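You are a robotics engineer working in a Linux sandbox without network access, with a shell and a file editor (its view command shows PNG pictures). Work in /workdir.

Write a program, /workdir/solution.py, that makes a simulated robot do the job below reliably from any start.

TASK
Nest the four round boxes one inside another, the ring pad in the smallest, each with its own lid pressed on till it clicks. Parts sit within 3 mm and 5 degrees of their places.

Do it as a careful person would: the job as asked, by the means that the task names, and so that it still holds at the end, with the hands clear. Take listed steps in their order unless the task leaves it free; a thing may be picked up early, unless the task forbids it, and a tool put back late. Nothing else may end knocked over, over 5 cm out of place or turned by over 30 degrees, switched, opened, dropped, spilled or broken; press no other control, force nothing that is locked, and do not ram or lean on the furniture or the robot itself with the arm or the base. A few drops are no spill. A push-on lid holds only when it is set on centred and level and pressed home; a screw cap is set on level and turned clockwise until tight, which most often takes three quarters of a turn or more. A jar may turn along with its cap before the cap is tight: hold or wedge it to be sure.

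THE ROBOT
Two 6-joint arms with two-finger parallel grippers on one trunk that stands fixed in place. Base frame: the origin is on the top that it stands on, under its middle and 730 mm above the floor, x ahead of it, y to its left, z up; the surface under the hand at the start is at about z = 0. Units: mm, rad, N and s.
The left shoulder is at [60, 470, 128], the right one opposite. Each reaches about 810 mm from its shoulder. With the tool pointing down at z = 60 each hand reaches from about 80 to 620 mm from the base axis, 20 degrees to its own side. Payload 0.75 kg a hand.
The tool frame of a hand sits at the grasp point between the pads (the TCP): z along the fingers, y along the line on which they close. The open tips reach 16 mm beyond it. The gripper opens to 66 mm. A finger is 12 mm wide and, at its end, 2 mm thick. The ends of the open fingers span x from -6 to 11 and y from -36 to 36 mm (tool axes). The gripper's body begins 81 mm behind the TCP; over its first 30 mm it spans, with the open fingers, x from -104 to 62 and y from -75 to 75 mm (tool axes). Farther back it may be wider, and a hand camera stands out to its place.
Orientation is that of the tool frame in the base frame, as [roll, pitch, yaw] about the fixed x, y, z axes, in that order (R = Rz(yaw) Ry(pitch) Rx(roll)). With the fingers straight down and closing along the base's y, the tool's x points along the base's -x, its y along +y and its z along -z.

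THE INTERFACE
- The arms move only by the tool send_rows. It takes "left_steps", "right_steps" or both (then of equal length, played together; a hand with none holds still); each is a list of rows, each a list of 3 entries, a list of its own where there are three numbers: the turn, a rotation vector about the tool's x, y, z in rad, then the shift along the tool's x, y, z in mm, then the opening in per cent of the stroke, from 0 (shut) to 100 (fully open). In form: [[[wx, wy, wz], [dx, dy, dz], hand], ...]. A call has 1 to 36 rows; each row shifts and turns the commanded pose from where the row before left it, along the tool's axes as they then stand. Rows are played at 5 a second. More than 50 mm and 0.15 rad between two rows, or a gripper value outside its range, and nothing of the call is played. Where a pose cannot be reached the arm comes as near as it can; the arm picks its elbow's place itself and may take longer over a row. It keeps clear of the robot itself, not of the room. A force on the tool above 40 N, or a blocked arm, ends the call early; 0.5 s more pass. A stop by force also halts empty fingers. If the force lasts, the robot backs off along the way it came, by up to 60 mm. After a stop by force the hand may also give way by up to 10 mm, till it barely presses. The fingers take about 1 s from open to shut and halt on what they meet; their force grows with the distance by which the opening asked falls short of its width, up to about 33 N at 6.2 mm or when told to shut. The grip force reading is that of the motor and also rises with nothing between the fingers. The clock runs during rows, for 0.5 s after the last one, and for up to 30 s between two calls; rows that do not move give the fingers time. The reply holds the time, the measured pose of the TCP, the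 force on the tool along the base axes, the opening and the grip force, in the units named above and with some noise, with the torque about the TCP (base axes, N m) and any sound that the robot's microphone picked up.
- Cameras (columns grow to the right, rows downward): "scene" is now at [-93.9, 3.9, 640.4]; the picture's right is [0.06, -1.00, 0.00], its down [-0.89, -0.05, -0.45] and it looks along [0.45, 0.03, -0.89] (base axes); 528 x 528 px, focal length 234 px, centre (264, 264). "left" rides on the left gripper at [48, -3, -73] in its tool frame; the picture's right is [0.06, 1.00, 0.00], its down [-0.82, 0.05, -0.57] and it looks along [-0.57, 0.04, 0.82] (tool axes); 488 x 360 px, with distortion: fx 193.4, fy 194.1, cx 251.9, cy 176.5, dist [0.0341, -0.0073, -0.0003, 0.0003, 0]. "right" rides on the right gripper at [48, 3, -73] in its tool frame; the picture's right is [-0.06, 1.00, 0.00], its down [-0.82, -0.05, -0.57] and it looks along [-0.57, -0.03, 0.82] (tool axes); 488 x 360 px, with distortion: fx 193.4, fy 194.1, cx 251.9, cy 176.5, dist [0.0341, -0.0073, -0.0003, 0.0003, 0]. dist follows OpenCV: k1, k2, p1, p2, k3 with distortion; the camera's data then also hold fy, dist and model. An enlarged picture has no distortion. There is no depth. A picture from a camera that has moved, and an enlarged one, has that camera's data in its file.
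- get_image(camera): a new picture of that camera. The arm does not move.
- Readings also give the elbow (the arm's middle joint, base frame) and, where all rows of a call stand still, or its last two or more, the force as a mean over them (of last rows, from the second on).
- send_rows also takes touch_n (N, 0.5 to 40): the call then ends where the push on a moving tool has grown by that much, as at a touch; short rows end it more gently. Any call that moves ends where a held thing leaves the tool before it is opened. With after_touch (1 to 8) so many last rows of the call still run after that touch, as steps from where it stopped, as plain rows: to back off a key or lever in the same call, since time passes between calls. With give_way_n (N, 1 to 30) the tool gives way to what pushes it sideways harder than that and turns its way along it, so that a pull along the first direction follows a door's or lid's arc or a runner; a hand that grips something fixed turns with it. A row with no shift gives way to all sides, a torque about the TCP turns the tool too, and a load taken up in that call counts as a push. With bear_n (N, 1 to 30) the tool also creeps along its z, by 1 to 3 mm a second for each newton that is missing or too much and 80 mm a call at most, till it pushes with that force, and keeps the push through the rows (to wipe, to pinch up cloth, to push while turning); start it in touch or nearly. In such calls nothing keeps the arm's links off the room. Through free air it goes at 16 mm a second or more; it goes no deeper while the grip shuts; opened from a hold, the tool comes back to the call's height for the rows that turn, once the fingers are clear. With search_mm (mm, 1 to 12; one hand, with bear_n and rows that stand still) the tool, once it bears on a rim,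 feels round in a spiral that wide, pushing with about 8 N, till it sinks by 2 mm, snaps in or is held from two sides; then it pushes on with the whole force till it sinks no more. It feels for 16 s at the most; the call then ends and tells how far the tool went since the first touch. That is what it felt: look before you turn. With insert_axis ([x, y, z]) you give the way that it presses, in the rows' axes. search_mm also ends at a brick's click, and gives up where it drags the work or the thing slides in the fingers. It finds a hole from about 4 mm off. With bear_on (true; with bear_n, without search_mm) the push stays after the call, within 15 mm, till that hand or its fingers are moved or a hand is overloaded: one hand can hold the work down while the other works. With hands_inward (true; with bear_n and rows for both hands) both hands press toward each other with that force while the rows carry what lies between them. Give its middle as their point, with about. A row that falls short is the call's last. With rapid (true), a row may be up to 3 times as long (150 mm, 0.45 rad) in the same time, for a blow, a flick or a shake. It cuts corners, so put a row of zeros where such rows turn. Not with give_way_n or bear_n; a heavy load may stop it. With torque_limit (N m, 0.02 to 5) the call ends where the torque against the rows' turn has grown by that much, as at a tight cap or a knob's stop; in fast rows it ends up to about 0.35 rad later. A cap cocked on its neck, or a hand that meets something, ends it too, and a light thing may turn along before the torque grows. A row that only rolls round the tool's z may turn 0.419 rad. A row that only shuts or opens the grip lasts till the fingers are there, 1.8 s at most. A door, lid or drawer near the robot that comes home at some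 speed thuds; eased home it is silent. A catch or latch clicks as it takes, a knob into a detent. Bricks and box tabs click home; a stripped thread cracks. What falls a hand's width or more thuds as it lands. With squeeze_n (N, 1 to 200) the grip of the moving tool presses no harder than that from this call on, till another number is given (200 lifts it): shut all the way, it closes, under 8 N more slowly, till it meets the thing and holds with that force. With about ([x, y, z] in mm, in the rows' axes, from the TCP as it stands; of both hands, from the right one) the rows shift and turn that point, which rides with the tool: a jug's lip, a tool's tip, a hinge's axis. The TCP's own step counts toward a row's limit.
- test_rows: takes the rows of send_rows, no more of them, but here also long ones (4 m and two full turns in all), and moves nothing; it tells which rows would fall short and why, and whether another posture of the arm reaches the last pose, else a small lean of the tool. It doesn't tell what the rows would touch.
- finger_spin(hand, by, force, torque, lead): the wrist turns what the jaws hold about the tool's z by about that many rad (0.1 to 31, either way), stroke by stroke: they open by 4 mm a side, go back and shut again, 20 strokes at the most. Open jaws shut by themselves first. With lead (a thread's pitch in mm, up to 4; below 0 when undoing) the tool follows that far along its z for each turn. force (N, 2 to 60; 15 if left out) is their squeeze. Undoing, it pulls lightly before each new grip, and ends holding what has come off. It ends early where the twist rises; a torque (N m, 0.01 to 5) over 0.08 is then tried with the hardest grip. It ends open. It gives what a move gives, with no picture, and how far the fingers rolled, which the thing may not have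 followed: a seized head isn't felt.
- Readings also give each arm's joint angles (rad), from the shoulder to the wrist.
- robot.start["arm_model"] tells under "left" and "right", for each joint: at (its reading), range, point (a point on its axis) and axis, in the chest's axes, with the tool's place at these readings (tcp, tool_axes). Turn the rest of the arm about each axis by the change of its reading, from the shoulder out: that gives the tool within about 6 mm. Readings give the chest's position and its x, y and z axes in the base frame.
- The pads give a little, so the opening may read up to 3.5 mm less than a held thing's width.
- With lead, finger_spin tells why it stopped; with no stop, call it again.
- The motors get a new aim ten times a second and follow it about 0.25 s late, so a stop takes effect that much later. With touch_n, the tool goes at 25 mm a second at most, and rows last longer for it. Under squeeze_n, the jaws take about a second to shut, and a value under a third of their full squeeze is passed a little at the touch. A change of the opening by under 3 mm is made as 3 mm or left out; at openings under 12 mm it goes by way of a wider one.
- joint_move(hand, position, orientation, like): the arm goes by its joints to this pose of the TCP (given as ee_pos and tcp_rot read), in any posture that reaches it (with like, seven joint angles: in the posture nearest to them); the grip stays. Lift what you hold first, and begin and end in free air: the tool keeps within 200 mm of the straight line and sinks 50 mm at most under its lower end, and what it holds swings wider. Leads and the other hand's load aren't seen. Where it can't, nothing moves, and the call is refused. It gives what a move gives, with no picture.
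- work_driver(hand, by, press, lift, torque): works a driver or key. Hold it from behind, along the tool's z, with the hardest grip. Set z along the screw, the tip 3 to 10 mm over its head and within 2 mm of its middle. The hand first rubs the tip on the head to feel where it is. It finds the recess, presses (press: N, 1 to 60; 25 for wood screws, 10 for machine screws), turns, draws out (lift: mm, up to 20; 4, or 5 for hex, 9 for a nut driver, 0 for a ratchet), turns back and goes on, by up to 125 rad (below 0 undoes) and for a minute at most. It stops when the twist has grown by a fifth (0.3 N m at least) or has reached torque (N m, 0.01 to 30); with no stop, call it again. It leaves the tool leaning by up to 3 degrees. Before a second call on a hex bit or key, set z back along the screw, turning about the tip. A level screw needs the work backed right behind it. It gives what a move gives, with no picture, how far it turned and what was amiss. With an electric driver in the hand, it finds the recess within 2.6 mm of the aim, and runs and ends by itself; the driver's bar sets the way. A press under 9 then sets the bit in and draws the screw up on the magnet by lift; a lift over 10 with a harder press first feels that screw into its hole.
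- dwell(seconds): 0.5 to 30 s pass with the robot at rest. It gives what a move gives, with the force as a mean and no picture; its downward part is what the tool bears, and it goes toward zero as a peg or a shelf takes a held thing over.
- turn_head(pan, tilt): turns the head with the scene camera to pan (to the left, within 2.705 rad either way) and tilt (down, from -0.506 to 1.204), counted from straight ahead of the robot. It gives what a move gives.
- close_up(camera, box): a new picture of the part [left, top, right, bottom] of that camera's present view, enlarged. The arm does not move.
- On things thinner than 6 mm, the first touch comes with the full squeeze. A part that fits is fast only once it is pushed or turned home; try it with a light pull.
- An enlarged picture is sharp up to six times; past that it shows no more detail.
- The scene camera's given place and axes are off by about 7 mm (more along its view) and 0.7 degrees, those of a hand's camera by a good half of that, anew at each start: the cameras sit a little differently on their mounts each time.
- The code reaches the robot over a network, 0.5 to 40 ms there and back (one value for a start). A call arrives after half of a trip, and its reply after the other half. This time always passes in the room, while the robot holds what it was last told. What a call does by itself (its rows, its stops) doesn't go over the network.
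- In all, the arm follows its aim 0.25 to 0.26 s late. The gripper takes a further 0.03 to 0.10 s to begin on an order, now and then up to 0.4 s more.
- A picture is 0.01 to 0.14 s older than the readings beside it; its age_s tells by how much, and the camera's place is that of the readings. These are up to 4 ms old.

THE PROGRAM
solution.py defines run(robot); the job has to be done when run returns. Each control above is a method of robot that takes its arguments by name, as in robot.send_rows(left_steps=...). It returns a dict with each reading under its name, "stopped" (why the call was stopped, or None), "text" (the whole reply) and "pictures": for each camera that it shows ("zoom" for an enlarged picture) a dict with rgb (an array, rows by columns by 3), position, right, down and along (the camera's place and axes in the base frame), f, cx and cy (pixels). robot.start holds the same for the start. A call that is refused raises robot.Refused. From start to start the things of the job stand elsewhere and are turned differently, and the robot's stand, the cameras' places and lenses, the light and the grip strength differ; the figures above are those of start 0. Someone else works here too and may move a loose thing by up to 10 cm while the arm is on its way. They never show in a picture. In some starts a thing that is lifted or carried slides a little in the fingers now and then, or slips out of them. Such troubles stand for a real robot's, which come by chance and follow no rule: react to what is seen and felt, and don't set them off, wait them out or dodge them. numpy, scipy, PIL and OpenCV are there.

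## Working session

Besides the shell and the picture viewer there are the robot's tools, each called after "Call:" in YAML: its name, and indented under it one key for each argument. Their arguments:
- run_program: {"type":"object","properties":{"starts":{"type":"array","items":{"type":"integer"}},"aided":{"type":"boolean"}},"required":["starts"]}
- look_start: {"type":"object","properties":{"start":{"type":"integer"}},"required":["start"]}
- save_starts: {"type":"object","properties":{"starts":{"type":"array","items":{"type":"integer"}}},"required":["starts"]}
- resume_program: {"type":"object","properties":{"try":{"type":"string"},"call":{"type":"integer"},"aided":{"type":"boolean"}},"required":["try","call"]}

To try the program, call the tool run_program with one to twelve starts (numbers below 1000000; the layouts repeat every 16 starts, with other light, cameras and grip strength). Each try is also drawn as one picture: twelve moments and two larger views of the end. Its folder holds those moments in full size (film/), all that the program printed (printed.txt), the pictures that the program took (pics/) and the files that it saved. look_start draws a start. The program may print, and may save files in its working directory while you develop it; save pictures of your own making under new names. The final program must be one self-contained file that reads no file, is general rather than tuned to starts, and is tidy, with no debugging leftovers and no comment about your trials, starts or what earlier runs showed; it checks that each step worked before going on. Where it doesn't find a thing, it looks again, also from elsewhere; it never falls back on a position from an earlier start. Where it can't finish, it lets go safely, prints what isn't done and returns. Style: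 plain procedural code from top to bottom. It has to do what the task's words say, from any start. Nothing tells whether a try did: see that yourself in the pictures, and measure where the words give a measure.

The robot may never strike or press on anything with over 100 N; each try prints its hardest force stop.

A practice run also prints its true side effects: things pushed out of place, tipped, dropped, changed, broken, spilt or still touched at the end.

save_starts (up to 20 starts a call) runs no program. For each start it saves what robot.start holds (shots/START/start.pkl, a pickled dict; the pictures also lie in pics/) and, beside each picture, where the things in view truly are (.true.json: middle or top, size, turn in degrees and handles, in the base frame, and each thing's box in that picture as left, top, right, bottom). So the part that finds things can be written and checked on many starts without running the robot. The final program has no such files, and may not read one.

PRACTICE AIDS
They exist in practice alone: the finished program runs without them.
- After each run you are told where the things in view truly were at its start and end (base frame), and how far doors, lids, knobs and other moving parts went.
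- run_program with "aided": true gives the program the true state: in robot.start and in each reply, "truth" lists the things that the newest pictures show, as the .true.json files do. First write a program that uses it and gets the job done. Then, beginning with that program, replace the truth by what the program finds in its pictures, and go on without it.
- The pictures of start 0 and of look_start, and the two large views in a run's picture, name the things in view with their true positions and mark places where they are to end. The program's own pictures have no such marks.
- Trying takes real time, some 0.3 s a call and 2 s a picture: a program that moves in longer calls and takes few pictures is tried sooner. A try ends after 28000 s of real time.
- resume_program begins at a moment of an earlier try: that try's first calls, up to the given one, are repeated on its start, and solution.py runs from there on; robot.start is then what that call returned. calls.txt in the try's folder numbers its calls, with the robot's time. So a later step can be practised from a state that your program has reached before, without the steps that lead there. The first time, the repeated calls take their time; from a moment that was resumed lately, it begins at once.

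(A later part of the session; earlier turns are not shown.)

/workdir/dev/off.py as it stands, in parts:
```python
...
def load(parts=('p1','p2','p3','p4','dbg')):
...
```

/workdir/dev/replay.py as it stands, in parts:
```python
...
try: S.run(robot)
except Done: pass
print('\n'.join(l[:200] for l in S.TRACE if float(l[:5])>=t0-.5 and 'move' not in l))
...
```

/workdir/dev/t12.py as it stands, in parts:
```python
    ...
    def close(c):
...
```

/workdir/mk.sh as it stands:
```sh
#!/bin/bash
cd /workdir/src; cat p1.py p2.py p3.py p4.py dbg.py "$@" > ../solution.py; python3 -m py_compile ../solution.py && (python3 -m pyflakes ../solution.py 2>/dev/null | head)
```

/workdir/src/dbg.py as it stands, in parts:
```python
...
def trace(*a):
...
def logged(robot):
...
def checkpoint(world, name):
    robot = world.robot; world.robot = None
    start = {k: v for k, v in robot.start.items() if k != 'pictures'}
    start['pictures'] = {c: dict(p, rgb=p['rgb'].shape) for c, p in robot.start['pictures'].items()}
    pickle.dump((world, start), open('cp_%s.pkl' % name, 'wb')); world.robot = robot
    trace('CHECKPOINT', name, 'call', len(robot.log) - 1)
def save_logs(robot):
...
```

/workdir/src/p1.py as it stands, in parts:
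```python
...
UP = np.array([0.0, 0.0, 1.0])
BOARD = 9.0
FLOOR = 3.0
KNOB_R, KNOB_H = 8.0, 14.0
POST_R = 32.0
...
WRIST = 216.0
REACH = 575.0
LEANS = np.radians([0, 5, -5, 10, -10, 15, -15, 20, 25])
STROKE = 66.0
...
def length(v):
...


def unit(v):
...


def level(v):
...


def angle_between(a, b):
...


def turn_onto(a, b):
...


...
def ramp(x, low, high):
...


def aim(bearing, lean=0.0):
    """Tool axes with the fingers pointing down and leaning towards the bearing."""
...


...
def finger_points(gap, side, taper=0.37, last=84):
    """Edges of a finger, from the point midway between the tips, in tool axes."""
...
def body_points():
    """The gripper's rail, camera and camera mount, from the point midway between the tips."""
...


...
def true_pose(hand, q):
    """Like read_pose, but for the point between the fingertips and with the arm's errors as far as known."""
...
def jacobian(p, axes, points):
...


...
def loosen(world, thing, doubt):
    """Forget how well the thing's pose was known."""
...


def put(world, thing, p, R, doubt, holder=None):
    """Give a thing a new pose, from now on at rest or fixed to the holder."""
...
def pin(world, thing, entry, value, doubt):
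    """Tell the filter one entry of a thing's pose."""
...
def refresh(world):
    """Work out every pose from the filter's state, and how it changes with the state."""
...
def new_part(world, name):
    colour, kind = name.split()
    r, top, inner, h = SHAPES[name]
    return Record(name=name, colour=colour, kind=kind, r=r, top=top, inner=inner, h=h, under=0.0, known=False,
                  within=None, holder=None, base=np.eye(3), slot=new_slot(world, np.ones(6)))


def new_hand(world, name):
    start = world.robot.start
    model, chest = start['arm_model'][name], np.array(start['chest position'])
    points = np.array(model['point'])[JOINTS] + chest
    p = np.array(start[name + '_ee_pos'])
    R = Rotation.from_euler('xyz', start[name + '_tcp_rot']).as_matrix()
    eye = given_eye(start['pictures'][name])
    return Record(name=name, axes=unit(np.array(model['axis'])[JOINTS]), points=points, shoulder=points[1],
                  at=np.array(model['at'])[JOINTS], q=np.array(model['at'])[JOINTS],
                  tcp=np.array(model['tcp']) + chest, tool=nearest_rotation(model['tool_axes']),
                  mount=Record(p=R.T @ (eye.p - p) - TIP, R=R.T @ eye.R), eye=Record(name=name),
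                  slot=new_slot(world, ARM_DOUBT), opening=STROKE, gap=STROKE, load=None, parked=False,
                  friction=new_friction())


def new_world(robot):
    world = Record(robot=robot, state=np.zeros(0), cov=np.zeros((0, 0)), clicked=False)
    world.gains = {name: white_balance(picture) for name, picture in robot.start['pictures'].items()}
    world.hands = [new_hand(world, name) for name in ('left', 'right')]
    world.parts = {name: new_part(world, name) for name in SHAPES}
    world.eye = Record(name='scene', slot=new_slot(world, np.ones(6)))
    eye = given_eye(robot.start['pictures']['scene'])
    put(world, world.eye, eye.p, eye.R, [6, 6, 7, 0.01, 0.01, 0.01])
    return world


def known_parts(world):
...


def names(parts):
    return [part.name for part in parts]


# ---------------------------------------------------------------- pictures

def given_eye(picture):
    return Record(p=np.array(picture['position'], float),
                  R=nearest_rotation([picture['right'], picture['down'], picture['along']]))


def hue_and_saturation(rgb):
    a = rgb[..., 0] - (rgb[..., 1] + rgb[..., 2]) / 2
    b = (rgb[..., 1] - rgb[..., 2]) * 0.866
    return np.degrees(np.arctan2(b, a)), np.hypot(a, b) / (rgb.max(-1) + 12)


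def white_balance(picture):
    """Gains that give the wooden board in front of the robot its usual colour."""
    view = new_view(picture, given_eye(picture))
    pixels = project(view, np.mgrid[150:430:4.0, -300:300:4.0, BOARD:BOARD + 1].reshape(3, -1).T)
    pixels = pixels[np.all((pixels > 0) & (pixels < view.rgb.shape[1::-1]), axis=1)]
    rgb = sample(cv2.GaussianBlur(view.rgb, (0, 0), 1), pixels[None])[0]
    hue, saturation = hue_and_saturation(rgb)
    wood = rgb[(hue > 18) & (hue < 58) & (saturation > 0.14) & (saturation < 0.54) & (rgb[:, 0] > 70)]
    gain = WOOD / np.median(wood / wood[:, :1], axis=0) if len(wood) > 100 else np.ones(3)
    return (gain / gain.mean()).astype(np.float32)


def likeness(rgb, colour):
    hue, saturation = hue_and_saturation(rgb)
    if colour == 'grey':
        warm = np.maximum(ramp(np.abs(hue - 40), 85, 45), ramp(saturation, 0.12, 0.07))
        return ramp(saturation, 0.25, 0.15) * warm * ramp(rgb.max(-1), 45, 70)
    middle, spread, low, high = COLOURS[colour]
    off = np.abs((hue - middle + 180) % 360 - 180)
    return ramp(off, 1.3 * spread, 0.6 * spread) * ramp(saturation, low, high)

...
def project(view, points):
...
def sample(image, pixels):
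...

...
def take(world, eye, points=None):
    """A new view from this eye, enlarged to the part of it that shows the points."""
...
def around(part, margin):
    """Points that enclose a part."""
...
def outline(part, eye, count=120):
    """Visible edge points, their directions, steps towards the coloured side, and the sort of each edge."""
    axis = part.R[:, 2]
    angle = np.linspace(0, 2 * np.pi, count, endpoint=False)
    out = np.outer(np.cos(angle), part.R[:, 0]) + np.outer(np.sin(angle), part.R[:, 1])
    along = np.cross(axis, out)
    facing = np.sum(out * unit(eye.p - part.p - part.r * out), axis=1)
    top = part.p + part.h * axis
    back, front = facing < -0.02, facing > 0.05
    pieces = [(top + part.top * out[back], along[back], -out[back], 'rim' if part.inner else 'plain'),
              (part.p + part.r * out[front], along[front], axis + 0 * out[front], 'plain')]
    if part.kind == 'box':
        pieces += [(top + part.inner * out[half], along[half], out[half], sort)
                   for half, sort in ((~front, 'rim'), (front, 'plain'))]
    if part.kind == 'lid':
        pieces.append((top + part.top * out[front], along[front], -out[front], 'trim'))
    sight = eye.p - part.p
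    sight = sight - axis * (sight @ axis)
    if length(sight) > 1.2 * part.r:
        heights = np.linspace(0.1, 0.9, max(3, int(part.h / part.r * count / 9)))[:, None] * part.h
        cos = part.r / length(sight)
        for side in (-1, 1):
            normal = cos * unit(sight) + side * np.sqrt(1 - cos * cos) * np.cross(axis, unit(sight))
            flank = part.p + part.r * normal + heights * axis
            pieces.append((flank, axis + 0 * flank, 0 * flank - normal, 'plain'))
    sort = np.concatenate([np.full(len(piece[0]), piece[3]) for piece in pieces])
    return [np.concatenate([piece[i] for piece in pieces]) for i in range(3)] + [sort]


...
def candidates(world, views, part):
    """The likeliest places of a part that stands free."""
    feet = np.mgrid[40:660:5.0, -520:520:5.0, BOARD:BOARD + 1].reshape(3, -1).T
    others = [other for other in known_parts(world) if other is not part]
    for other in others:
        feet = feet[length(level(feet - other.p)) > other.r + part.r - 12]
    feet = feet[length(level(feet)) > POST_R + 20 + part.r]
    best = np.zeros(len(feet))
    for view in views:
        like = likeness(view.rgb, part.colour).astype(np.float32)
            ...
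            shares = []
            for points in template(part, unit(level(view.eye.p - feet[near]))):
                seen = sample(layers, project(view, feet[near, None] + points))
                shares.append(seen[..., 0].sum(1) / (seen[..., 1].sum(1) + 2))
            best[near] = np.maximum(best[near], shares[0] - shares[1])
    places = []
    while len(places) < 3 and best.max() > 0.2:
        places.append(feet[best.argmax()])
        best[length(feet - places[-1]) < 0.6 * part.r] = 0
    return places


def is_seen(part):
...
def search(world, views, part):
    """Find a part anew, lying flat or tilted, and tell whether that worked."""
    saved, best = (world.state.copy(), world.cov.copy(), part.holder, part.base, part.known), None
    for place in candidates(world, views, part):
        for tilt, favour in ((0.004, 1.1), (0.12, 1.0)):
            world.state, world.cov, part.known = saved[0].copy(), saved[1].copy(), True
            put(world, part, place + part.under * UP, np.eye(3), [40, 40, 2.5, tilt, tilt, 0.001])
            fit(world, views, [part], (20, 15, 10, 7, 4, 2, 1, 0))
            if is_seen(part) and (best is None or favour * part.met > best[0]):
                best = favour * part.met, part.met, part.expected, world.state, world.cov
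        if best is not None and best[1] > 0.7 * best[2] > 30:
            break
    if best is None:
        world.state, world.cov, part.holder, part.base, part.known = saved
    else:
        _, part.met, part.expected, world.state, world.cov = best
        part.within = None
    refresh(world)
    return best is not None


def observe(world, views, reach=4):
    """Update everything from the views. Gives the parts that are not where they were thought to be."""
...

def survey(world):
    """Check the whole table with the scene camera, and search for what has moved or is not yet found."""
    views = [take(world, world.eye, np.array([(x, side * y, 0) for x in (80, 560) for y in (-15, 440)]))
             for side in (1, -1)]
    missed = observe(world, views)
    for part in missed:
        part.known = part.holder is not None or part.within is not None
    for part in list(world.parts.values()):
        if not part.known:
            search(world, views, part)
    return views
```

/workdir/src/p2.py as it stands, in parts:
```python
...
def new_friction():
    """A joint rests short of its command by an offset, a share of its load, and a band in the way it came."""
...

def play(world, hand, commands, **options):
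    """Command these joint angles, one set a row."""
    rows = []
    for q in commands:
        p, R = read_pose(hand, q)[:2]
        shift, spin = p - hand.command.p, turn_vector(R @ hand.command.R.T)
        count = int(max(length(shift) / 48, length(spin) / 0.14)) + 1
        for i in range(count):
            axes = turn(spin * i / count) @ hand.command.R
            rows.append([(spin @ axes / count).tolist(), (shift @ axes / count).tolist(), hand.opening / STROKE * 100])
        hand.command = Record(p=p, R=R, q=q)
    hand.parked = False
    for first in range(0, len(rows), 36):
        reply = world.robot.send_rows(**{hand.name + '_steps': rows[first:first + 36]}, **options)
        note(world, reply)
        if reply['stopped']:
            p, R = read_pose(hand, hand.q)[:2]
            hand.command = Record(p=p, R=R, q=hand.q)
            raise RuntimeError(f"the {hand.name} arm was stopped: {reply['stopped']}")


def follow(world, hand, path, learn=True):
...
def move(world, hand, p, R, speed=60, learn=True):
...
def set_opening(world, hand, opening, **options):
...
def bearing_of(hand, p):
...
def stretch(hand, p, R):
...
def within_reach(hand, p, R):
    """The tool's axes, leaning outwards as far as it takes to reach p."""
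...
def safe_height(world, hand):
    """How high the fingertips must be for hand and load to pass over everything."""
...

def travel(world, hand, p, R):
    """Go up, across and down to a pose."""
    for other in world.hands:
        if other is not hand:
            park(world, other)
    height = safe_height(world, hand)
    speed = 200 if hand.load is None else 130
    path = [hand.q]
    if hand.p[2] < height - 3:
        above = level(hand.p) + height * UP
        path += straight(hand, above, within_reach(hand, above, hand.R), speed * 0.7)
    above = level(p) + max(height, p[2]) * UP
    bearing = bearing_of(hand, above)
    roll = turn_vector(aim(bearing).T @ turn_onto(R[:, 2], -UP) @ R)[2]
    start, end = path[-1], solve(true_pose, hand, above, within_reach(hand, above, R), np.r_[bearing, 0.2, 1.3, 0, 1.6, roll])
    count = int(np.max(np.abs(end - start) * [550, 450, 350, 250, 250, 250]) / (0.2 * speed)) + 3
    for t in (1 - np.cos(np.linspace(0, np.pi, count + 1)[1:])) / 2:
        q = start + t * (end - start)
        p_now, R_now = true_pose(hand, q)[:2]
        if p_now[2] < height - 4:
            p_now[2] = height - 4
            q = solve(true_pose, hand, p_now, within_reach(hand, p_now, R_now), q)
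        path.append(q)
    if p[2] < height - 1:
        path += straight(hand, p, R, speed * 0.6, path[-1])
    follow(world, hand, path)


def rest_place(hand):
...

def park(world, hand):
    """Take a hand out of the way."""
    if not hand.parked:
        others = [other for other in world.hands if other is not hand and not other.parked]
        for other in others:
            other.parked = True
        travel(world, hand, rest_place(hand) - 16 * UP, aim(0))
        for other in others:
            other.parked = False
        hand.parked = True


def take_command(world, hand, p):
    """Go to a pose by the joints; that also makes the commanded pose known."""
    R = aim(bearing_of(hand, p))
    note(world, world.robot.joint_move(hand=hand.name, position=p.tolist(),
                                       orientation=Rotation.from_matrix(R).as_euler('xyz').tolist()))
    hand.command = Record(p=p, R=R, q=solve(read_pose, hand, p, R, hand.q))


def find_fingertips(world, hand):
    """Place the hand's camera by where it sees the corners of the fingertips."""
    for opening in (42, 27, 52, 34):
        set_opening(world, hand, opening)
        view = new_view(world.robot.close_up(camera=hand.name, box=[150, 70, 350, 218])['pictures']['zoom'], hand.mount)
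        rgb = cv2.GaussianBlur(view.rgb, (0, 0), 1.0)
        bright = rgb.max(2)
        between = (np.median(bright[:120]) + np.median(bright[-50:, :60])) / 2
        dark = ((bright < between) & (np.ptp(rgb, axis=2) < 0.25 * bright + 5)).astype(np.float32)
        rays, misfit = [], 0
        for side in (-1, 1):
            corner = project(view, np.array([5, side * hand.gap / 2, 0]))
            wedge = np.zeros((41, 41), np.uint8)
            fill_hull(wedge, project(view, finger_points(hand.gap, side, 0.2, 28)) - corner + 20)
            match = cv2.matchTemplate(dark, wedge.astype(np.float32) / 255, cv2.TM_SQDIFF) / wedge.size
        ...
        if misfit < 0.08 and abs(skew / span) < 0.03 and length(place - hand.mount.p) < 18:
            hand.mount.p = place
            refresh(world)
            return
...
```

```bash
cd /workdir/dev && sed -i 's/^except Done: pass/except Done: pass\nexcept AssertionError as e: print("diverged",e)/' replay.py && python3 replay.py 016 157 233 own | grep -E "fit right|purple lid|diverged" | sed 's/sd \[[^]]*\]//' | tr -s ' ' | cut -c1-150
```

```text
diverged (154, 'close_up', 'send_rows')
 157 fit right f488 teb:1/1 pul:110/156
 157 purple lid [ 405.79 -103.86 8.11] axis [ 2. 10.02] 
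 160 fit right f488 pul:101/126
 160 purple lid [ 405.78 -103.9 8.33] axis [3.99 6.19] 
 166 fit right f403 teb:105/123 pib:140/146 yeb:166/173 pil:90/96 pul:173/217
 166 purple lid [ 405.61 -105.07 38.12] axis [11.72 7.94] held [ 2.17 -0.06 14.7 ] [-100.27 -9.69 -994.91]
 173 fit right f433 teb:37/37 pib:12/12 yeb:26/39 pub:146/150 pul:74/89
 173 purple lid [ 190.19 -118.19 72.09] axis [-0.41 3.81] held [ 2.06 -0.09 14.72] [ -96.39 -9.36 -995.3 ]
 175 fit right f456 teb:33/33 pib:12/12 yeb:13/26 pub:63/63 pul:74/89
 175 purple lid [ 189.89 -119.77 51.76] axis [3.5 9.31] held [ 2.08 -0.09 14.83] [ -97.84 -9.12 -995.16]
 178 fit right f486 teb:26/26 pib:13/13 yeb:11/24 pub:22/22 pul:73/87
 178 purple lid [ 189.86 -120.59 40.68] axis [3.29 9.23] held [ 2.08 -0.09 14.85] [ -97.71 -9.06 -995.17]
 193 fit right f488 pul:103/128
 193 purple lid [ 189.89 -118.79 24.17] axis [6.21 2.91] 
 193 PICK purple lid right lean 0.000 side 0 bearings 1.216 1.104 cost 0.305
 197 fit right f488 pul:106/145
 197 purple lid [ 190.28 -118.72 23.51] axis [5.67 0.99] 
 200 fit right f488 pul:93/137
 200 purple lid [ 190.21 -118.75 23.73] axis [ 4.8 -1.11] 
 206 fit right f413 teb:34/34 pib:8/8 yeb:32/39 pul:68/111
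 206 purple lid [ 191.21 -119.11 53.73] axis [7.11 3.71] held [-0.83 -0.16 14.36] [ -30.59 -0.63 -999.53]
 212 fit right f372 teb:288/307 pib:273/308 yeb:223/233 pul:100/157
 212 purple lid [298.2 0.49 142.7 ] axis [ 0.85 -10.28] held [-0.81 -0.18 14.28] [ -32.73 -1.46 -999.46]
 216 fit right f364 teb:164/165 pib:205/221 yeb:183/201 pul:69/119
 216 purple lid [297.61 1.93 87.24] axis [ 7.84 10.31] held [-0.74 -0.17 14.24] [ -35. -1.52 -999.39]
 219 fit right f328 teb:152/152 pib:121/135 yeb:143/158 pul:67/120
 219 purple lid [297.3 1.48 53.19] axis [12.34 17.67] held [-0.56 -0.13 13.9 ] [ -39.46 -1.3 -999.22]
 222 fit right f302 teb:143/143 pib:54/60 yeb:108/124 pul:61/108
 222 purple lid [296.77 0.8 38.77] axis [20.79 34.43] held [-0.51 -0.15 13.83] [ -39.16 -1.28 -999.23]
```

```bash
cd /workdir && python3 - <<'E'
p='src/p1.py';s=open(p).read()
s=s.replace("""    pieces = [(top + part.top * out[back], along[back], -out[back], 'rim' if part.inner else 'plain'),
              (part.p + part.r * out[front], along[front], axis + 0 * out[front], 'plain')]
""","""    pieces = [(top + part.top * out[back], along[back], -out[back], 'rim' if part.inner else 'plain')]
    if not part.under:
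        pieces.append((part.p + part.r * out[front], along[front], axis + 0 * out[front], 'plain'))
""")
open(p,'w').write(s)
E
./mk.sh x2.py; cd dev; python3 replay.py 016 193 233 own | grep -E "fit right|purple lid|diverged" | sed 's/sd \[[^]]*\]//' | tr -s ' ' | cut -c1-150; python3 replay.py 016 216 222 own >/dev/null
```

```text
diverged (154, 'close_up', 'send_rows')
 193 fit right f488 pul:104/114
 193 purple lid [ 189.89 -118.79 24.17] axis [6.06 3.05] 
 193 PICK purple lid right lean 0.000 side 0 bearings 1.216 1.104 cost 0.305
 197 fit right f488 pul:106/122
 197 purple lid [ 190.24 -118.78 23.63] axis [7.94 4.21] 
 200 fit right f488 pul:91/107
 200 purple lid [ 190.17 -118.8 23.83] axis [7.27 1.34] 
 206 fit right f413 teb:34/34 pib:8/8 yeb:32/39 pul:67/79
 206 purple lid [ 191.29 -118.96 53.52] axis [ 4.82 -2.11] held [-0.99 -0.18 14.57] [ -24.36 -0.52 -999.7 ]
 212 fit right f372 teb:288/307 pib:273/308 yeb:223/233 pul:94/116
 212 purple lid [298.28 0.48 142.7 ] axis [ 0.21 -12.22] held [-0.84 -0.23 14.29] [ -30.81 -1.48 -999.52]
 216 fit right f364 teb:165/166 pib:205/221 yeb:184/202 pul:70/79
 216 purple lid [297.71 2.06 87.06] axis [5.72 5.78] held [-0.88 -0.2 14.43] [ -30.03 -1.45 -999.55]
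 219 fit right f328 teb:152/152 pib:122/135 yeb:145/158 pul:66/78
 219 purple lid [297.4 1.6 53.04] axis [10.18 13.19] held [-0.7 -0.16 14.06] [ -34.48 -1.2 -999.4 ]
 222 fit right f302 teb:143/143 pib:54/60 yeb:108/124 pul:60/76
 222 purple lid [296.88 0.94 38.57] axis [18.5 29.63] held [-0.68 -0.18 14.03] [ -33.84 -1.2 -999.43]
```

View /tmp/m.png

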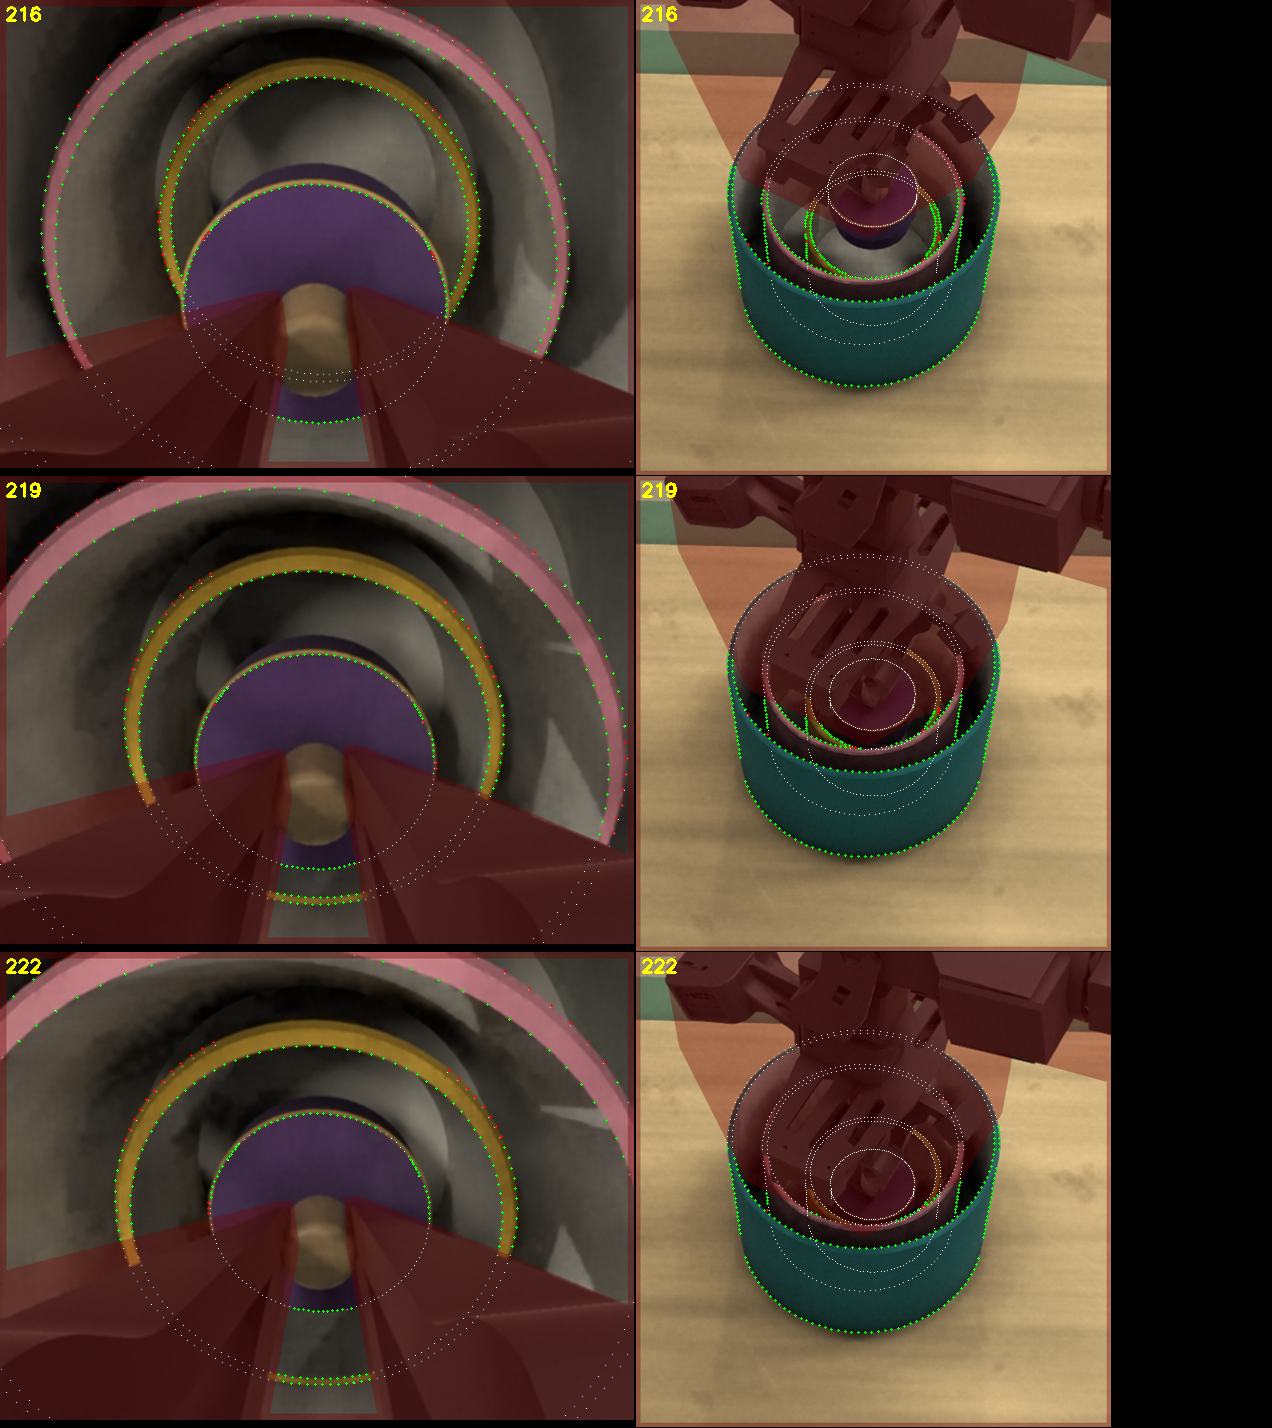

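```bash
cd /workdir && python3 - <<'E'
p='src/p1.py';s=open(p).read()
s=s.replace("LEANS = np.radians([0, 5, -5, 10, -10, 15, -15, 20, 25])","LEANS = np.radians([0, 5, -5, 10, -10, 15, -15, 20, 25, 30, 35])")
s=s.replace("                  within=None, holder=None,","                  placed=False, holder=None,")
s=s.replace("opening=STROKE, gap=STROKE, load=None, parked=False,\n                  friction=new_friction())","opening=STROKE, gap=STROKE, load=None, grasp=None, parked=True,\n                  ready=False, friction=new_friction())")
s=s.replace('''def names(parts):
    return [part.name for part in parts]
''','''def names(parts):
    return [part.name for part in parts]


def floor_of(box):
    return box.p + FLOOR * UP


def rim_of(box):
    return box.p + box.h * UP


def tilt_of(part):
    return angle_between(part.R[:, 2], UP)


def apart(a, b):
    return length(level(a - b))


def is_inside(part, box):
    return part.r < box.inner and apart(part.p, box.p) < box.inner - part.r + 4 and part.holder is None


def container_of(world, part):
    boxes = [box for box in known_parts(world) if is_inside(part, box)]
    return min(boxes, key=lambda box: box.r, default=None)


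def stands_at(world, part, height):
    """Tell whether the part stands level at this height, and if so let the filter know."""
    if tilt_of(part) > 0.07 or abs(part.p[2] - part.under - height) > 4:
        return False
    for entry, value, doubt in ((2, height + part.under, 0.3), (3, 0, 0.002), (4, 0, 0.002)):
        pin(world, part, entry, value, doubt)
    return True
''')
s=s.replace('''    """The likeliest places of a part that stands free."""''','''    """The likeliest places of a part: on the table, or in a box that has room for it."""''')
s=s.replace('''        best[length(feet - places[-1]) < 0.6 * part.r] = 0
    return places
''','''        best[length(feet - places[-1]) < 0.6 * part.r] = 0
    return places + [floor_of(box) for box in others
                     if box.inner > part.r and not any(is_inside(other, box) for other in others)]
''')
s=s.replace("        part.within = None\n","")
i=s.index("def survey(")
s=s[:i]+'''def forget(world, part):
    """Mark a part and what stands in it as to be found anew."""
    for other in [part] + [other for other in known_parts(world) if is_inside(other, part)]:
        other.known = other.placed = False


def search_all(world, views):
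    for part in world.parts.values():
        if not part.known:
            search(world, views, part)


def survey(world):
    """Check the whole table with the scene camera, and search for what has moved or is not yet found."""
    world.views = [take(world, world.eye, np.array([(x, side * y, 0) for x in (80, 560) for y in (-15, 440)]))
                   for side in (1, -1)]
    for part in observe(world, world.views):
        if part.holder is None:
            trace('MISSED', part.name, part.met, part.expected)
            forget(world, part)
    search_all(world, world.views)
'''
open(p,'w').write(s)

p='src/p2.py';s=open(p).read()
s=s.replace('''            hand.command = Record(p=p, R=R, q=hand.q)
''','''            hand.command = Record(p=p, R=R, q=hand.q)
            if hand.load is not None and 'left the tool' in reply['stopped']:
                lose_load(world, hand)
''')
s=s.replace('''def play(world''','''def lose_load(world, hand):
    part, hand.load = hand.load, None
    put(world, part, part.p, np.eye(3), np.ones(6))
    part.known = False


def play(world''')
i=s.index("def travel(");j=s.index("    height = safe_height(world, hand)")
s=s[:i]+'''def travel(world, hand, p, R):
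    """Go up, across and down to a pose."""
'''+s[j:]
i=s.index("def park(");j=s.index("def take_command(")
s=s[:i]+'''def park(world, hand):
    """Take a hand out of the way."""
    if not hand.parked:
        travel(world, hand, rest_place(hand) - 16 * UP, aim(0))
        hand.parked = True


def reach_out(world, hand, p, R):
    """Travel to a pose, with the other hand out of the way."""
    for other in world.hands:
        if other is not hand:
            park(world, other)
    travel(world, hand, p, R)


'''+s[j:]
s=s.replace('''    for opening in (42, 27, 52, 34):
        set_opening(world, hand, opening)
''','''    for opening, inwards in ((42, 0), (27, 0.25), (52, 0.5), (34, -0.3)):
        take_command(world, hand, rest_place(hand) - [0, inwards * hand.shoulder[1], 0])
        set_opening(world, hand, opening)
''')
s=s.replace('''            hand.mount.p = place
''','''            hand.mount.p, hand.parked = place, inwards <= 0
''')
open(p,'w').write(s)
E
cat > src/p3.py <<'E'


# ---------------------------------------------------------------- looking at the work

def look(world, hand, parts, reach=4, scene=False):
    """Measure these parts with a hand's camera, and perhaps the scene camera too. Gives those that are missed."""
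    for part in parts:
        world.cov[part.slot, part.slot] += np.diag(np.square([0.3, 0.3, 0, 0, 0, 0]))
    points = np.vstack([around(part, reach + 4) for part in parts])
    views = [take(world, eye, points) for eye in [hand.eye] + [world.eye] * scene]
    missed = names(observe(world, views, reach))
    for part in parts:  # trace(
        trace('  ', part.name, '%d/%d' % (part.met, part.expected), part.p, 'axis', (part.R[:2, 2] * 1000).round(), *(['held', hand.R.T @ (part.p - hand.p), (hand.R.T @ part.R[:, 2] * 1000)[:2].round()] if part.holder else []))
    return [part for part in parts if part.name in missed]


def check_place(world, hand, part, reach, others=(), scene=False):
    """Measure a part that must be in plain view."""
    look(world, hand, [part, *others], reach, scene)
    if not is_seen(part):
        forget(world, part)
        raise RuntimeError(f'the {part.name} is not where it should be')


def hold_doubt(hand, size):
    """How a load may shift and turn in the fingers."""
    loose = 1 if hand.grasp.side else 0.2
    return size * np.array([1, loose, 1, 0.03 * loose, 0.03, 0.03])


def check_load(world, hand, others=(), reach=4):
    """Measure how the load sits in the fingers, and the parts that it is going to."""
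    for wide in (reach, 14):
        loosen(world, hand.load, hold_doubt(hand, wide / 4))
        missed = look(world, hand, [hand.load, *others], wide, True)
        if hand.load.met > 0.55 * hand.load.expected:
            break
    if hand.gap < 0.4 * hand.grasp.width or missed:
        raise RuntimeError(f'the {(missed or [hand.load])[0].name} is not where it should be')


def find_arm(world, hand):
    """Learn the first of an arm's errors from two wide views of the parts."""
    teal = world.parts['teal box']
    for far in (0, 1):
        p = level(hand.shoulder + (0.55 + 0.12 * far) * (teal.p - hand.shoulder)) + (190 - 30 * far) * UP
        reach_out(world, hand, p, aim(bearing_of(hand, p) + (0.5 - far) * 0.8, 0.1 + 0.1 * far))
        views, state, cov = [take(world, hand.eye)], world.state, world.cov
        for shift in ((0, 0), (18, 0), (-18, 0), (0, 18), (0, -18)):
            world.state, world.cov = state.copy(), cov.copy()
            world.state[hand.slot.start + 10:hand.slot.start + 12] += shift
            refresh(world)
            observe(world, views, 12 if far else 28)
            if sum(part.met for part in known_parts(world)) > 0.6 * sum(part.expected for part in known_parts(world)):
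                break
        else:
            world.state, world.cov = state, cov
            refresh(world)
            raise RuntimeError(f'the {hand.name} camera does not show the parts as the scene camera does')


def look_for(world, part):
    """Search for a part from the scene camera's clear view, and then from above with the hands' cameras."""
    if part.known:
        return
    for hand in world.hands:
        park(world, hand)
    survey(world)
    places = [level(part.p)] + [np.array([x, y, 0]) for y in (0, 180, -180, 320, -320) for x in (220, 440)]
    for place in places:
        hand = min(world.hands, key=lambda hand: apart(hand.shoulder, place))
        p = place + 40 * unit(level(hand.shoulder - place)) + 150 * UP
        R = within_reach(hand, p, aim(bearing_of(hand, p), 0.15))
        if not part.known and hand.ready and p[0] > 150 and 250 < stretch(hand, p, R) <= REACH:
            reach_out(world, hand, p, R)
            views = [take(world, hand.eye)]
            observe(world, views)
            search_all(world, views)
    if not part.known:
        raise RuntimeError(f'the {part.name} is nowhere to be seen')


# ---------------------------------------------------------------- planning

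def new_grasp(part, lean, side):
    """A lid is taken by its knob, a wide box by the wall on one side, and a small thing across its top."""
    if part.kind == 'lid':
        point, width = [0, 0, part.h + 3 + 5 * np.sin(abs(lean))], 2 * KNOB_R
    elif side:
        point, width = [0, side * (part.top + part.inner) / 2, part.h - 11 - part.r / 9], part.top - part.inner
    else:
        point, width = [0, 0, 0.63 * part.h], 2 * part.r
    axes = aim(0, lean)
    return Record(lean=lean, side=side, foot=-(point @ axes), axis=UP @ axes, width=width,
                  opening=width + 15, release=width + 10)


def tool_pose(grasp, bearing, foot, axis=UP):
    """The hand's pose when the part that it holds has this foot and axis."""
    R = aim(bearing, grasp.lean)
    R = turn_onto(R @ grasp.axis, axis) @ R
    return foot - R @ grasp.foot, R


def clearance(world, part, p, R, opening):
    """How far the hand stays from everything but this part."""
    points = np.vstack([finger_points(opening, -1, 0.25), finger_points(opening, 1, 0.25), body_points()]) @ R.T + p
    gaps = [length(level(points)) - POST_R, 3 * (points[:, 2] - BOARD)]
    for other in known_parts(world):
        if other.name != part.name:
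            local = (points - other.p) @ other.R
            radius = length(local[:, :2])
            top = other.h + (KNOB_H if other.kind == 'lid' else 0)
            aside = other.inner - radius if apart(p, other.p) < other.inner else radius - other.r
            gaps.append(np.maximum(aside, local[:, 2] - top))
    return np.min(gaps)


def best_bearing(world, hand, part, grasp, foot, axis, height, opening, shy=0.0):
    """The cost of the best way to hold the part at this place and up to this height above, and its bearing."""
    natural, best = bearing_of(hand, foot), (np.inf, 0.0)
    for off in sorted(np.radians(np.arange(-90, 91, 15)), key=abs):
        cost = 0.5 * off ** 2
        if cost > best[0]:
            break
        p, R = tool_pose(grasp, natural + off, foot, axis)
        p = p + shy * unit(level(foot - p))
        far = max(stretch(hand, p, R), stretch(hand, p + height * UP, R))
        if far < REACH and stretch(hand, p, R) > 200:
            room = clearance(world, part, p, R, opening)
            cost += 3 * ramp(room, 16, 0) ** 2 + 0.3 * ramp(far, 540, REACH)
            if room > 1.5 and cost < best[0]:
                best = cost, natural + off
    return best


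def best_plan(world, part, foot, height=30, shy=0.0):
    """The best hand and grasp to take the part to this place. The cost is infinite if there is none."""
    sides = (-1, 1) if part.kind == 'box' and 2 * part.r > STROKE - 15 else (0,)
    choices = [(hand, new_grasp(part, lean, side)) for lean in LEANS for hand in world.hands for side in sides]
    best = Record(cost=np.inf)
    for hand, grasp in [(part.holder, part.holder.grasp)] if part.holder else choices:
        cost, taking = 8 * grasp.lean ** 2 + 0.15 * hand.parked, None
        if cost < best.cost and not part.holder:
            more, taking = best_bearing(world, hand, part, grasp, part.p, part.R[:, 2], 20, grasp.opening)
            cost += more
        if cost < best.cost:
            more, bearing = best_bearing(world, hand, part, grasp, foot, UP, height, grasp.release, shy)
            if cost + more < best.cost:
                best = Record(cost=cost + more, hand=hand, grasp=grasp, taking=taking, bearing=bearing, foot=foot)
    return best


def free_spots(world, part):
    """Places where the part could stand, each with the share of bare board under it."""
    spots = np.mgrid[100:480:20.0, -340:341:20.0, BOARD:BOARD + 1].reshape(3, -1).T
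    for other in known_parts(world):
        if other is not part:
            spots = spots[apart(spots, other.p) > other.r + part.r + 10]
    spots = spots[length(level(spots)) > POST_R + part.r + 30]
    angle = np.arange(12) * np.pi / 6
    rings = spots[:, None] + min(part.r, 30) * np.c_[np.cos(angle), np.sin(angle), 0 * angle]
    wood = [sample(likeness(view.rgb, 'wood').astype(np.float32) * (1 - view.hidden), project(view, rings))
            for view in world.views]
    return zip(spots + part.under * UP, np.max(wood, axis=0).mean(1))


def best_detour(world, part, *onward):
    """The best plan to stand the part on a free spot, from where it can be taken onward."""
    best = Record(cost=np.inf)
    for spot, wood in sorted(free_spots(world, part), key=lambda pair: apart(pair[0], part.p)):
        cost = 8 * (1 - wood) + apart(spot, part.p) / 200
        if cost < best.cost and onward:
            cost += best_plan(world, Record(**{**vars(part), 'p': spot, 'R': np.eye(3), 'holder': None}), *onward).cost
        if cost < best.cost:
            plan = best_plan(world, part, spot)
            plan.cost += cost
            best = plan if plan.cost < best.cost else best
    if best.cost == np.inf:
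        raise RuntimeError(f'no hand can take the {part.name} to its place')
    return best
E
cat > src/p4.py <<'E'


# ---------------------------------------------------------------- taking and setting down

def rise(world, hand, height, speed=45):
    p = hand.p + height * UP
    move(world, hand, p, within_reach(hand, p, hand.R), speed)


def settle(world, hand, p, R, tolerance, tries):
    """Bring the hand as near to a pose as its friction allows."""
    for _ in range(tries):
        if apart(p, hand.p) > tolerance or abs(p[2] - hand.p[2]) > 1.5:
            move(world, hand, p, R, 20)


def pick(world, part, plan):
    """Close in on the part under the hand's camera and grip it."""
    hand, grasp = plan.hand, plan.grasp

    def pose(height):
        p, R = tool_pose(grasp, plan.taking, part.p + height * part.R[:, 2], part.R[:, 2])
        return p, within_reach(hand, p, R)

    trace('PICK', part.name, hand.name, 'lean', grasp.lean, 'side', grasp.side, 'bearings', plan.taking, plan.bearing, 'cost', plan.cost)
    hand.opening, hand.grasp = grasp.opening, grasp
    reach_out(world, hand, *pose(60))
    loosen(world, part, [3, 3, 2, 0.04, 0.04, 0.001])
    for height, reach in ((27, 9), (0, 3)):
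        check_place(world, hand, part, reach)
        move(world, hand, *pose(height), 45)
    settle(world, hand, *pose(0), 1.5, 2)
    set_opening(world, hand, 0, squeeze_n=7 if part.kind == 'pad' else 200)
    trace('gap', hand.gap, 'of', grasp.width)
    if not 0.4 * grasp.width < hand.gap < grasp.width + 3:
        raise RuntimeError(f'the fingers missed the {part.name}')
    # The fingers centre and align the part in the direction in which they close.
    across = hand.R[:, 1]
    p = part.p + across * ((hand.p + hand.R @ grasp.foot - part.p) @ across)
    axis = unit(part.R[:, 2] - across * (part.R[:, 2] @ across))
    put(world, part, p, turn_onto(part.R[:, 2], axis) @ part.R, hold_doubt(hand, 2), hand)
    hand.load, part.placed = part, False


def load_pose(plan, foot):
    """The hand's pose that holds its load level with the foot at this place."""
    hand = plan.hand
    held = Record(lean=plan.grasp.lean, foot=(hand.load.p - hand.p) @ hand.R, axis=hand.load.R[:, 2] @ hand.R)
    p, R = tool_pose(held, plan.bearing, foot)
    for _ in range(3):
        R = within_reach(hand, p, R)
        p = foot - R @ held.foot
    return p, R


def bring(world, plan, target, spot, heights):
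    """Lift the load and lower it by stages to spot(height), looking at it and the target at each."""
    hand = plan.hand
    rise(world, hand, 30)
    check_load(world, hand, reach=9)
    travel(world, hand, *load_pose(plan, spot(heights[0])))
    for height in heights[1:]:
        check_load(world, hand, [target])
        move(world, hand, *load_pose(plan, spot(height)), 35)
    check_load(world, hand, [target], 3)


def set_down(world, plan, spot, tolerance):
    """Lower the load onto its spot, and again if it lands too far off."""
    hand = plan.hand
    for _ in range(5):
        settle(world, hand, *load_pose(plan, spot + 4 * UP), tolerance + 0.3, 2)
        move(world, hand, *load_pose(plan, spot - 1.5 * UP), 15, learn=False)
        if apart(hand.load.p, spot) < tolerance:
            break
    let_go(world, hand)


def let_go(world, hand):
    """Open the fingers and draw them up and away."""
    part, hand.load = hand.load, None
    put(world, part, part.p, np.eye(3), [2, 2, 2, 0.04, 0.04, 0.001])
    set_opening(world, hand, hand.grasp.release)
    rise(world, hand, 40)


def set_aside(world, part, *onward):
    """Stand a part, held already or not, on a free spot of the board."""
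    plan = best_detour(world, part, *onward)
    hand = plan.hand
    trace('ASIDE', part.name, plan.foot, plan.cost)
    if part.holder is None:
        pick(world, part, plan)
        rise(world, hand, 30)
        check_load(world, hand, reach=9)
    reach_out(world, hand, *load_pose(plan, plan.foot + 20 * UP))
    set_down(world, plan, plan.foot, 3)
    check_place(world, hand, part, 9, scene=True)


def fetch(world, part, *goal):
    """Grip a part so that it can go to the goal, first standing it elsewhere if that takes another hand or grasp."""
    for _ in range(3):
        plan = best_plan(world, part, *goal)
        if plan.cost < np.inf:
            pick(world, part, plan)
            return plan
        set_aside(world, part, *goal)
    raise RuntimeError(f'no hand can take the {part.name} to its place')


def press(world, hand):
    """Push straight down, harder and harder, till the lid clicks."""
    start = hand.command.q
    bend = -jacobian(hand.p, true_pose(hand, hand.q)[2], hand.joints)[2]
    bend /= bend @ bend
    for depth in np.arange(3, 40, 2.5):
        if not world.clicked:
            play(world, hand, [start + (depth - 1.25) * bend] + [start + depth * bend] * 2)
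            trace('press', depth, hand.p, hand.force, world.clicked)
    move(world, hand, hand.p, hand.R, learn=False)


# ---------------------------------------------------------------- the steps of the job

def check_nested(world, hand, part, box, tolerance):
    check_place(world, hand, part, 6, [box], True)
    part.placed = stands_at(world, part, floor_of(box)[2]) and apart(part.p, box.p) < tolerance
    trace('RESULT', part.name, part.p - floor_of(box) - part.under * UP, tilt_of(part), part.placed)


def insert_pad(world, pad, box):
    """Lower the pad into the box as far as the fingers can go, let it slide down, and push it if it sticks."""
    if tilt_of(box) > 0.1:
        set_aside(world, box)
        return
    plan = fetch(world, pad, rim_of(box) - 7 * UP, 40)
    hand = plan.hand
    bring(world, plan, box, lambda height: rim_of(box) + height * UP, (35, 15, 4))
    settle(world, hand, *load_pose(plan, rim_of(box) + 4 * UP), 0.7, 4)
    depth = hand.p[2] - pad.p[2] - 1.5 - 5 * np.sin(abs(plan.grasp.lean))
    move(world, hand, *load_pose(plan, rim_of(box) - depth * UP), 12, learn=False)
    trace('pad', pad.p - rim_of(box), depth)
    let_go(world, hand)
    for _ in range(3):
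        put(world, pad, floor_of(box) + 3 * UP, np.eye(3), [1.5, 1.5, 6, 0.1, 0.1, 0.001])
        check_nested(world, hand, pad, box, 3)
        if pad.placed:
            break
        set_opening(world, hand, 12)
        for height in (20, -1.5):
            move(world, hand, floor_of(box) + (pad.h + height) * UP, hand.R, 20, learn=height > 0)
        rise(world, hand, 45)
        set_opening(world, hand, plan.grasp.release)


def nest_open_box(world, box, outer):
    """Stand an open box in the next one, off the middle by the room that the outer finger needs."""
    plan = fetch(world, box, floor_of(outer), outer.h, SHY)
    aside = SHY * unit(level(floor_of(outer) - load_pose(plan, floor_of(outer))[0]))

    def spot(height):
        return floor_of(outer) + height * UP + aside * (1 - 0.6 * ramp(height, 25, outer.h))

    clear = safe_height(world, plan.hand) - (plan.hand.p - box.p + floor_of(outer))[2]
    bring(world, plan, outer, spot, (clear, outer.h - 15, 22, 5))
    set_down(world, plan, spot(0), 1.2)
    check_nested(world, plan.hand, box, outer, SHY + 1.7)


def close_box(world, lid, box):
    """Slide the lid onto its box and press till it clicks. From then on the lid stands for the closed box."""
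    seat = lid.h - FLOOR
    plan = fetch(world, lid, rim_of(box) - seat * UP, 40)
    hand, outer = plan.hand, container_of(world, box) or box

    def spot(height):
        return rim_of(box) + height * UP + 0.35 * ramp(height, 4, 15) * level(outer.p - box.p)

    world.clicked = False
    bring(world, plan, box, spot, (35, 15, 4))
    try:
        for _ in range(4):
            settle(world, hand, *load_pose(plan, spot(4)), 0.7, 4)
            move(world, hand, *load_pose(plan, spot(-7.5)), 12, learn=False)
            trace('lid', lid.p - rim_of(box))
            if lid.p[2] < spot(-4)[2]:
                move(world, hand, *load_pose(plan, spot(-seat)), 12, learn=False)
                trace('lid', lid.p - rim_of(box))
                press(world, hand)
                break
            move(world, hand, *load_pose(plan, spot(12)), 20)
            loosen(world, box, [2, 2, 0.5, 0.005, 0.005, 0.001])
            check_load(world, hand, [box])
    finally:
        if world.clicked:
            lid.under, box.placed = box.h - seat, True
            for part in [box] + [part for part in known_parts(world) if is_inside(part, box)]:
                del world.parts[part.name]
    if not world.clicked:
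        raise RuntimeError(f'the {lid.name} did not click')
    let_go(world, hand)
    check_place(world, hand, lid, 5, scene=True)
    trace('CLOSED', lid.name, lid.p - box.p - lid.under * UP, tilt_of(lid))
    if not stands_at(world, lid, box.p[2]):
        raise RuntimeError(f'the {lid.name} is not level on its box')


def centre_closed_box(world, lid, outer):
    """Take a closed box by its knob and stand it in the middle of the next one."""
    def spot(height):
        return floor_of(outer) + (lid.under + height) * UP

    inside = is_inside(lid, outer)
    plan = fetch(world, lid, spot(0), 10 if inside else outer.h + 10)
    if inside:
        rise(world, plan.hand, 5, 15)
        check_load(world, plan.hand, [outer])
    else:
        bring(world, plan, outer, spot, (105, outer.h + 8, 20, 5))
    set_down(world, plan, spot(0), 0.6)
    check_nested(world, plan.hand, lid, outer, 1.0 + 0.4 * world.repeats)


# ---------------------------------------------------------------- the job

STEPS = [(insert_pad, 'grey pad', 'purple box', 'the ring pad in the purple box'),
         (close_box, 'purple lid', 'purple box', 'the lid on the purple box'),
         (nest_open_box, 'pink box', 'teal box', 'the pink box in the teal one'),
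         (nest_open_box, 'yellow box', 'pink box', 'the yellow box in the pink one'),
         (centre_closed_box, 'purple lid', 'yellow box', 'the purple box in the middle of the yellow one'),
         (close_box, 'yellow lid', 'yellow box', 'the lid on the yellow box'),
         (centre_closed_box, 'yellow lid', 'pink box', 'the yellow box in the middle of the pink one'),
         (close_box, 'pink lid', 'pink box', 'the lid on the pink box'),
         (centre_closed_box, 'pink lid', 'teal box', 'the pink box in the middle of the teal one'),
         (close_box, 'teal lid', 'teal box', 'the lid on the teal box')]


def open_steps(world):
    """A part drops out of the world once a lid has closed over it."""
    return [(step, name, target, words) for step, name, target, words in STEPS
            if name in world.parts and target in world.parts and (step is close_box or not world.parts[name].placed)]


def get_ready(world):
    """Find the fingertips, the parts and the arms' errors."""
    for hand in world.hands:
        if not hand.ready:
            find_fingertips(world, hand)
    look_for(world, world.parts['teal box'])
    stands_at(world, world.parts['teal box'], BOARD)
    for hand in world.hands:
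        if not hand.ready:
            find_arm(world, hand)
            hand.ready = True


def clear_hands(world):
    """Put down what is held, and take both hands away from the work."""
    for hand in world.hands:
        if hand.load is not None and hand.gap < 0.4 * hand.grasp.width:
            lose_load(world, hand)
        if hand.load is None and hand.opening == 0:
            set_opening(world, hand, hand.grasp.release)
        if hand.load is not None:
            park(world, hand)
            survey(world)
            set_aside(world, hand.load)
        park(world, hand)


def run(robot):
    robot = logged(robot)  # trace(
    world = new_world(robot)
    troubled, last = False, None
    for _ in range(40):
        try:
            if troubled:
                clear_hands(world)
            if not all(hand.ready for hand in world.hands):
                get_ready(world)
            survey(world)
            if not open_steps(world):
                break
            step, name, target, words = open_steps(world)[0]
            world.repeats, last = world.repeats + 1 if words == last else 0, words
            if world.repeats > 6:
                break
            trace('STEP', words, world.repeats); checkpoint(world, '%s_%s_%d' % (step.__name__, name.split()[0], world.repeats))
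            for part in (world.parts[target], world.parts[name]):
                look_for(world, part)
            step(world, world.parts[name], world.parts[target])
            troubled = False
        except (RuntimeError, robot.Refused) as trouble:
            print(f'Trying again: {trouble}')
            trace('TROUBLE', trouble)
            troubled = True
        finally:  # trace(
            save_logs(robot)  # trace(
    for _ in range(3):
        try:
            clear_hands(world)
            break
        except (RuntimeError, robot.Refused) as trouble:
            print(f'While clearing the hands: {trouble}')
    for *_, words in open_steps(world):
        print(f'Not done: {words}')
    save_logs(robot)  # trace(
E
sed -i 's/^REACH = 575.0/REACH = 575.0\nSHY = 9.0/; s/clicked=False)/clicked=False, repeats=0)/' src/p1.py
sed -i 's/    robot = world.robot; world.robot = None/    robot = world.robot; world.robot = None; views = world.views; world.views = None/; s/; world.robot = robot$/; world.robot = robot; world.views = views/' src/dbg.py
./mk.sh; grep -n "views" src/dbg.py | cut -c1-120
```

```text
7:def trace_fit(world, views, parts, found, step):
8:    trace('   fit', views[0].eye.name, 'f%.0f' % views[0].f[0], ' '.join('%s:%d/%d' % (p.name[:2] + p.name.split()[1][
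9:    if DRAW[0]: DRAW[0](world, views, parts, found, step)
33:    robot = world.robot; world.robot = None; views = world.views; world.views = None
36:    pickle.dump((world, start), open('cp_%s.pkl' % name, 'wb')); world.robot = robot; world.views = views
```

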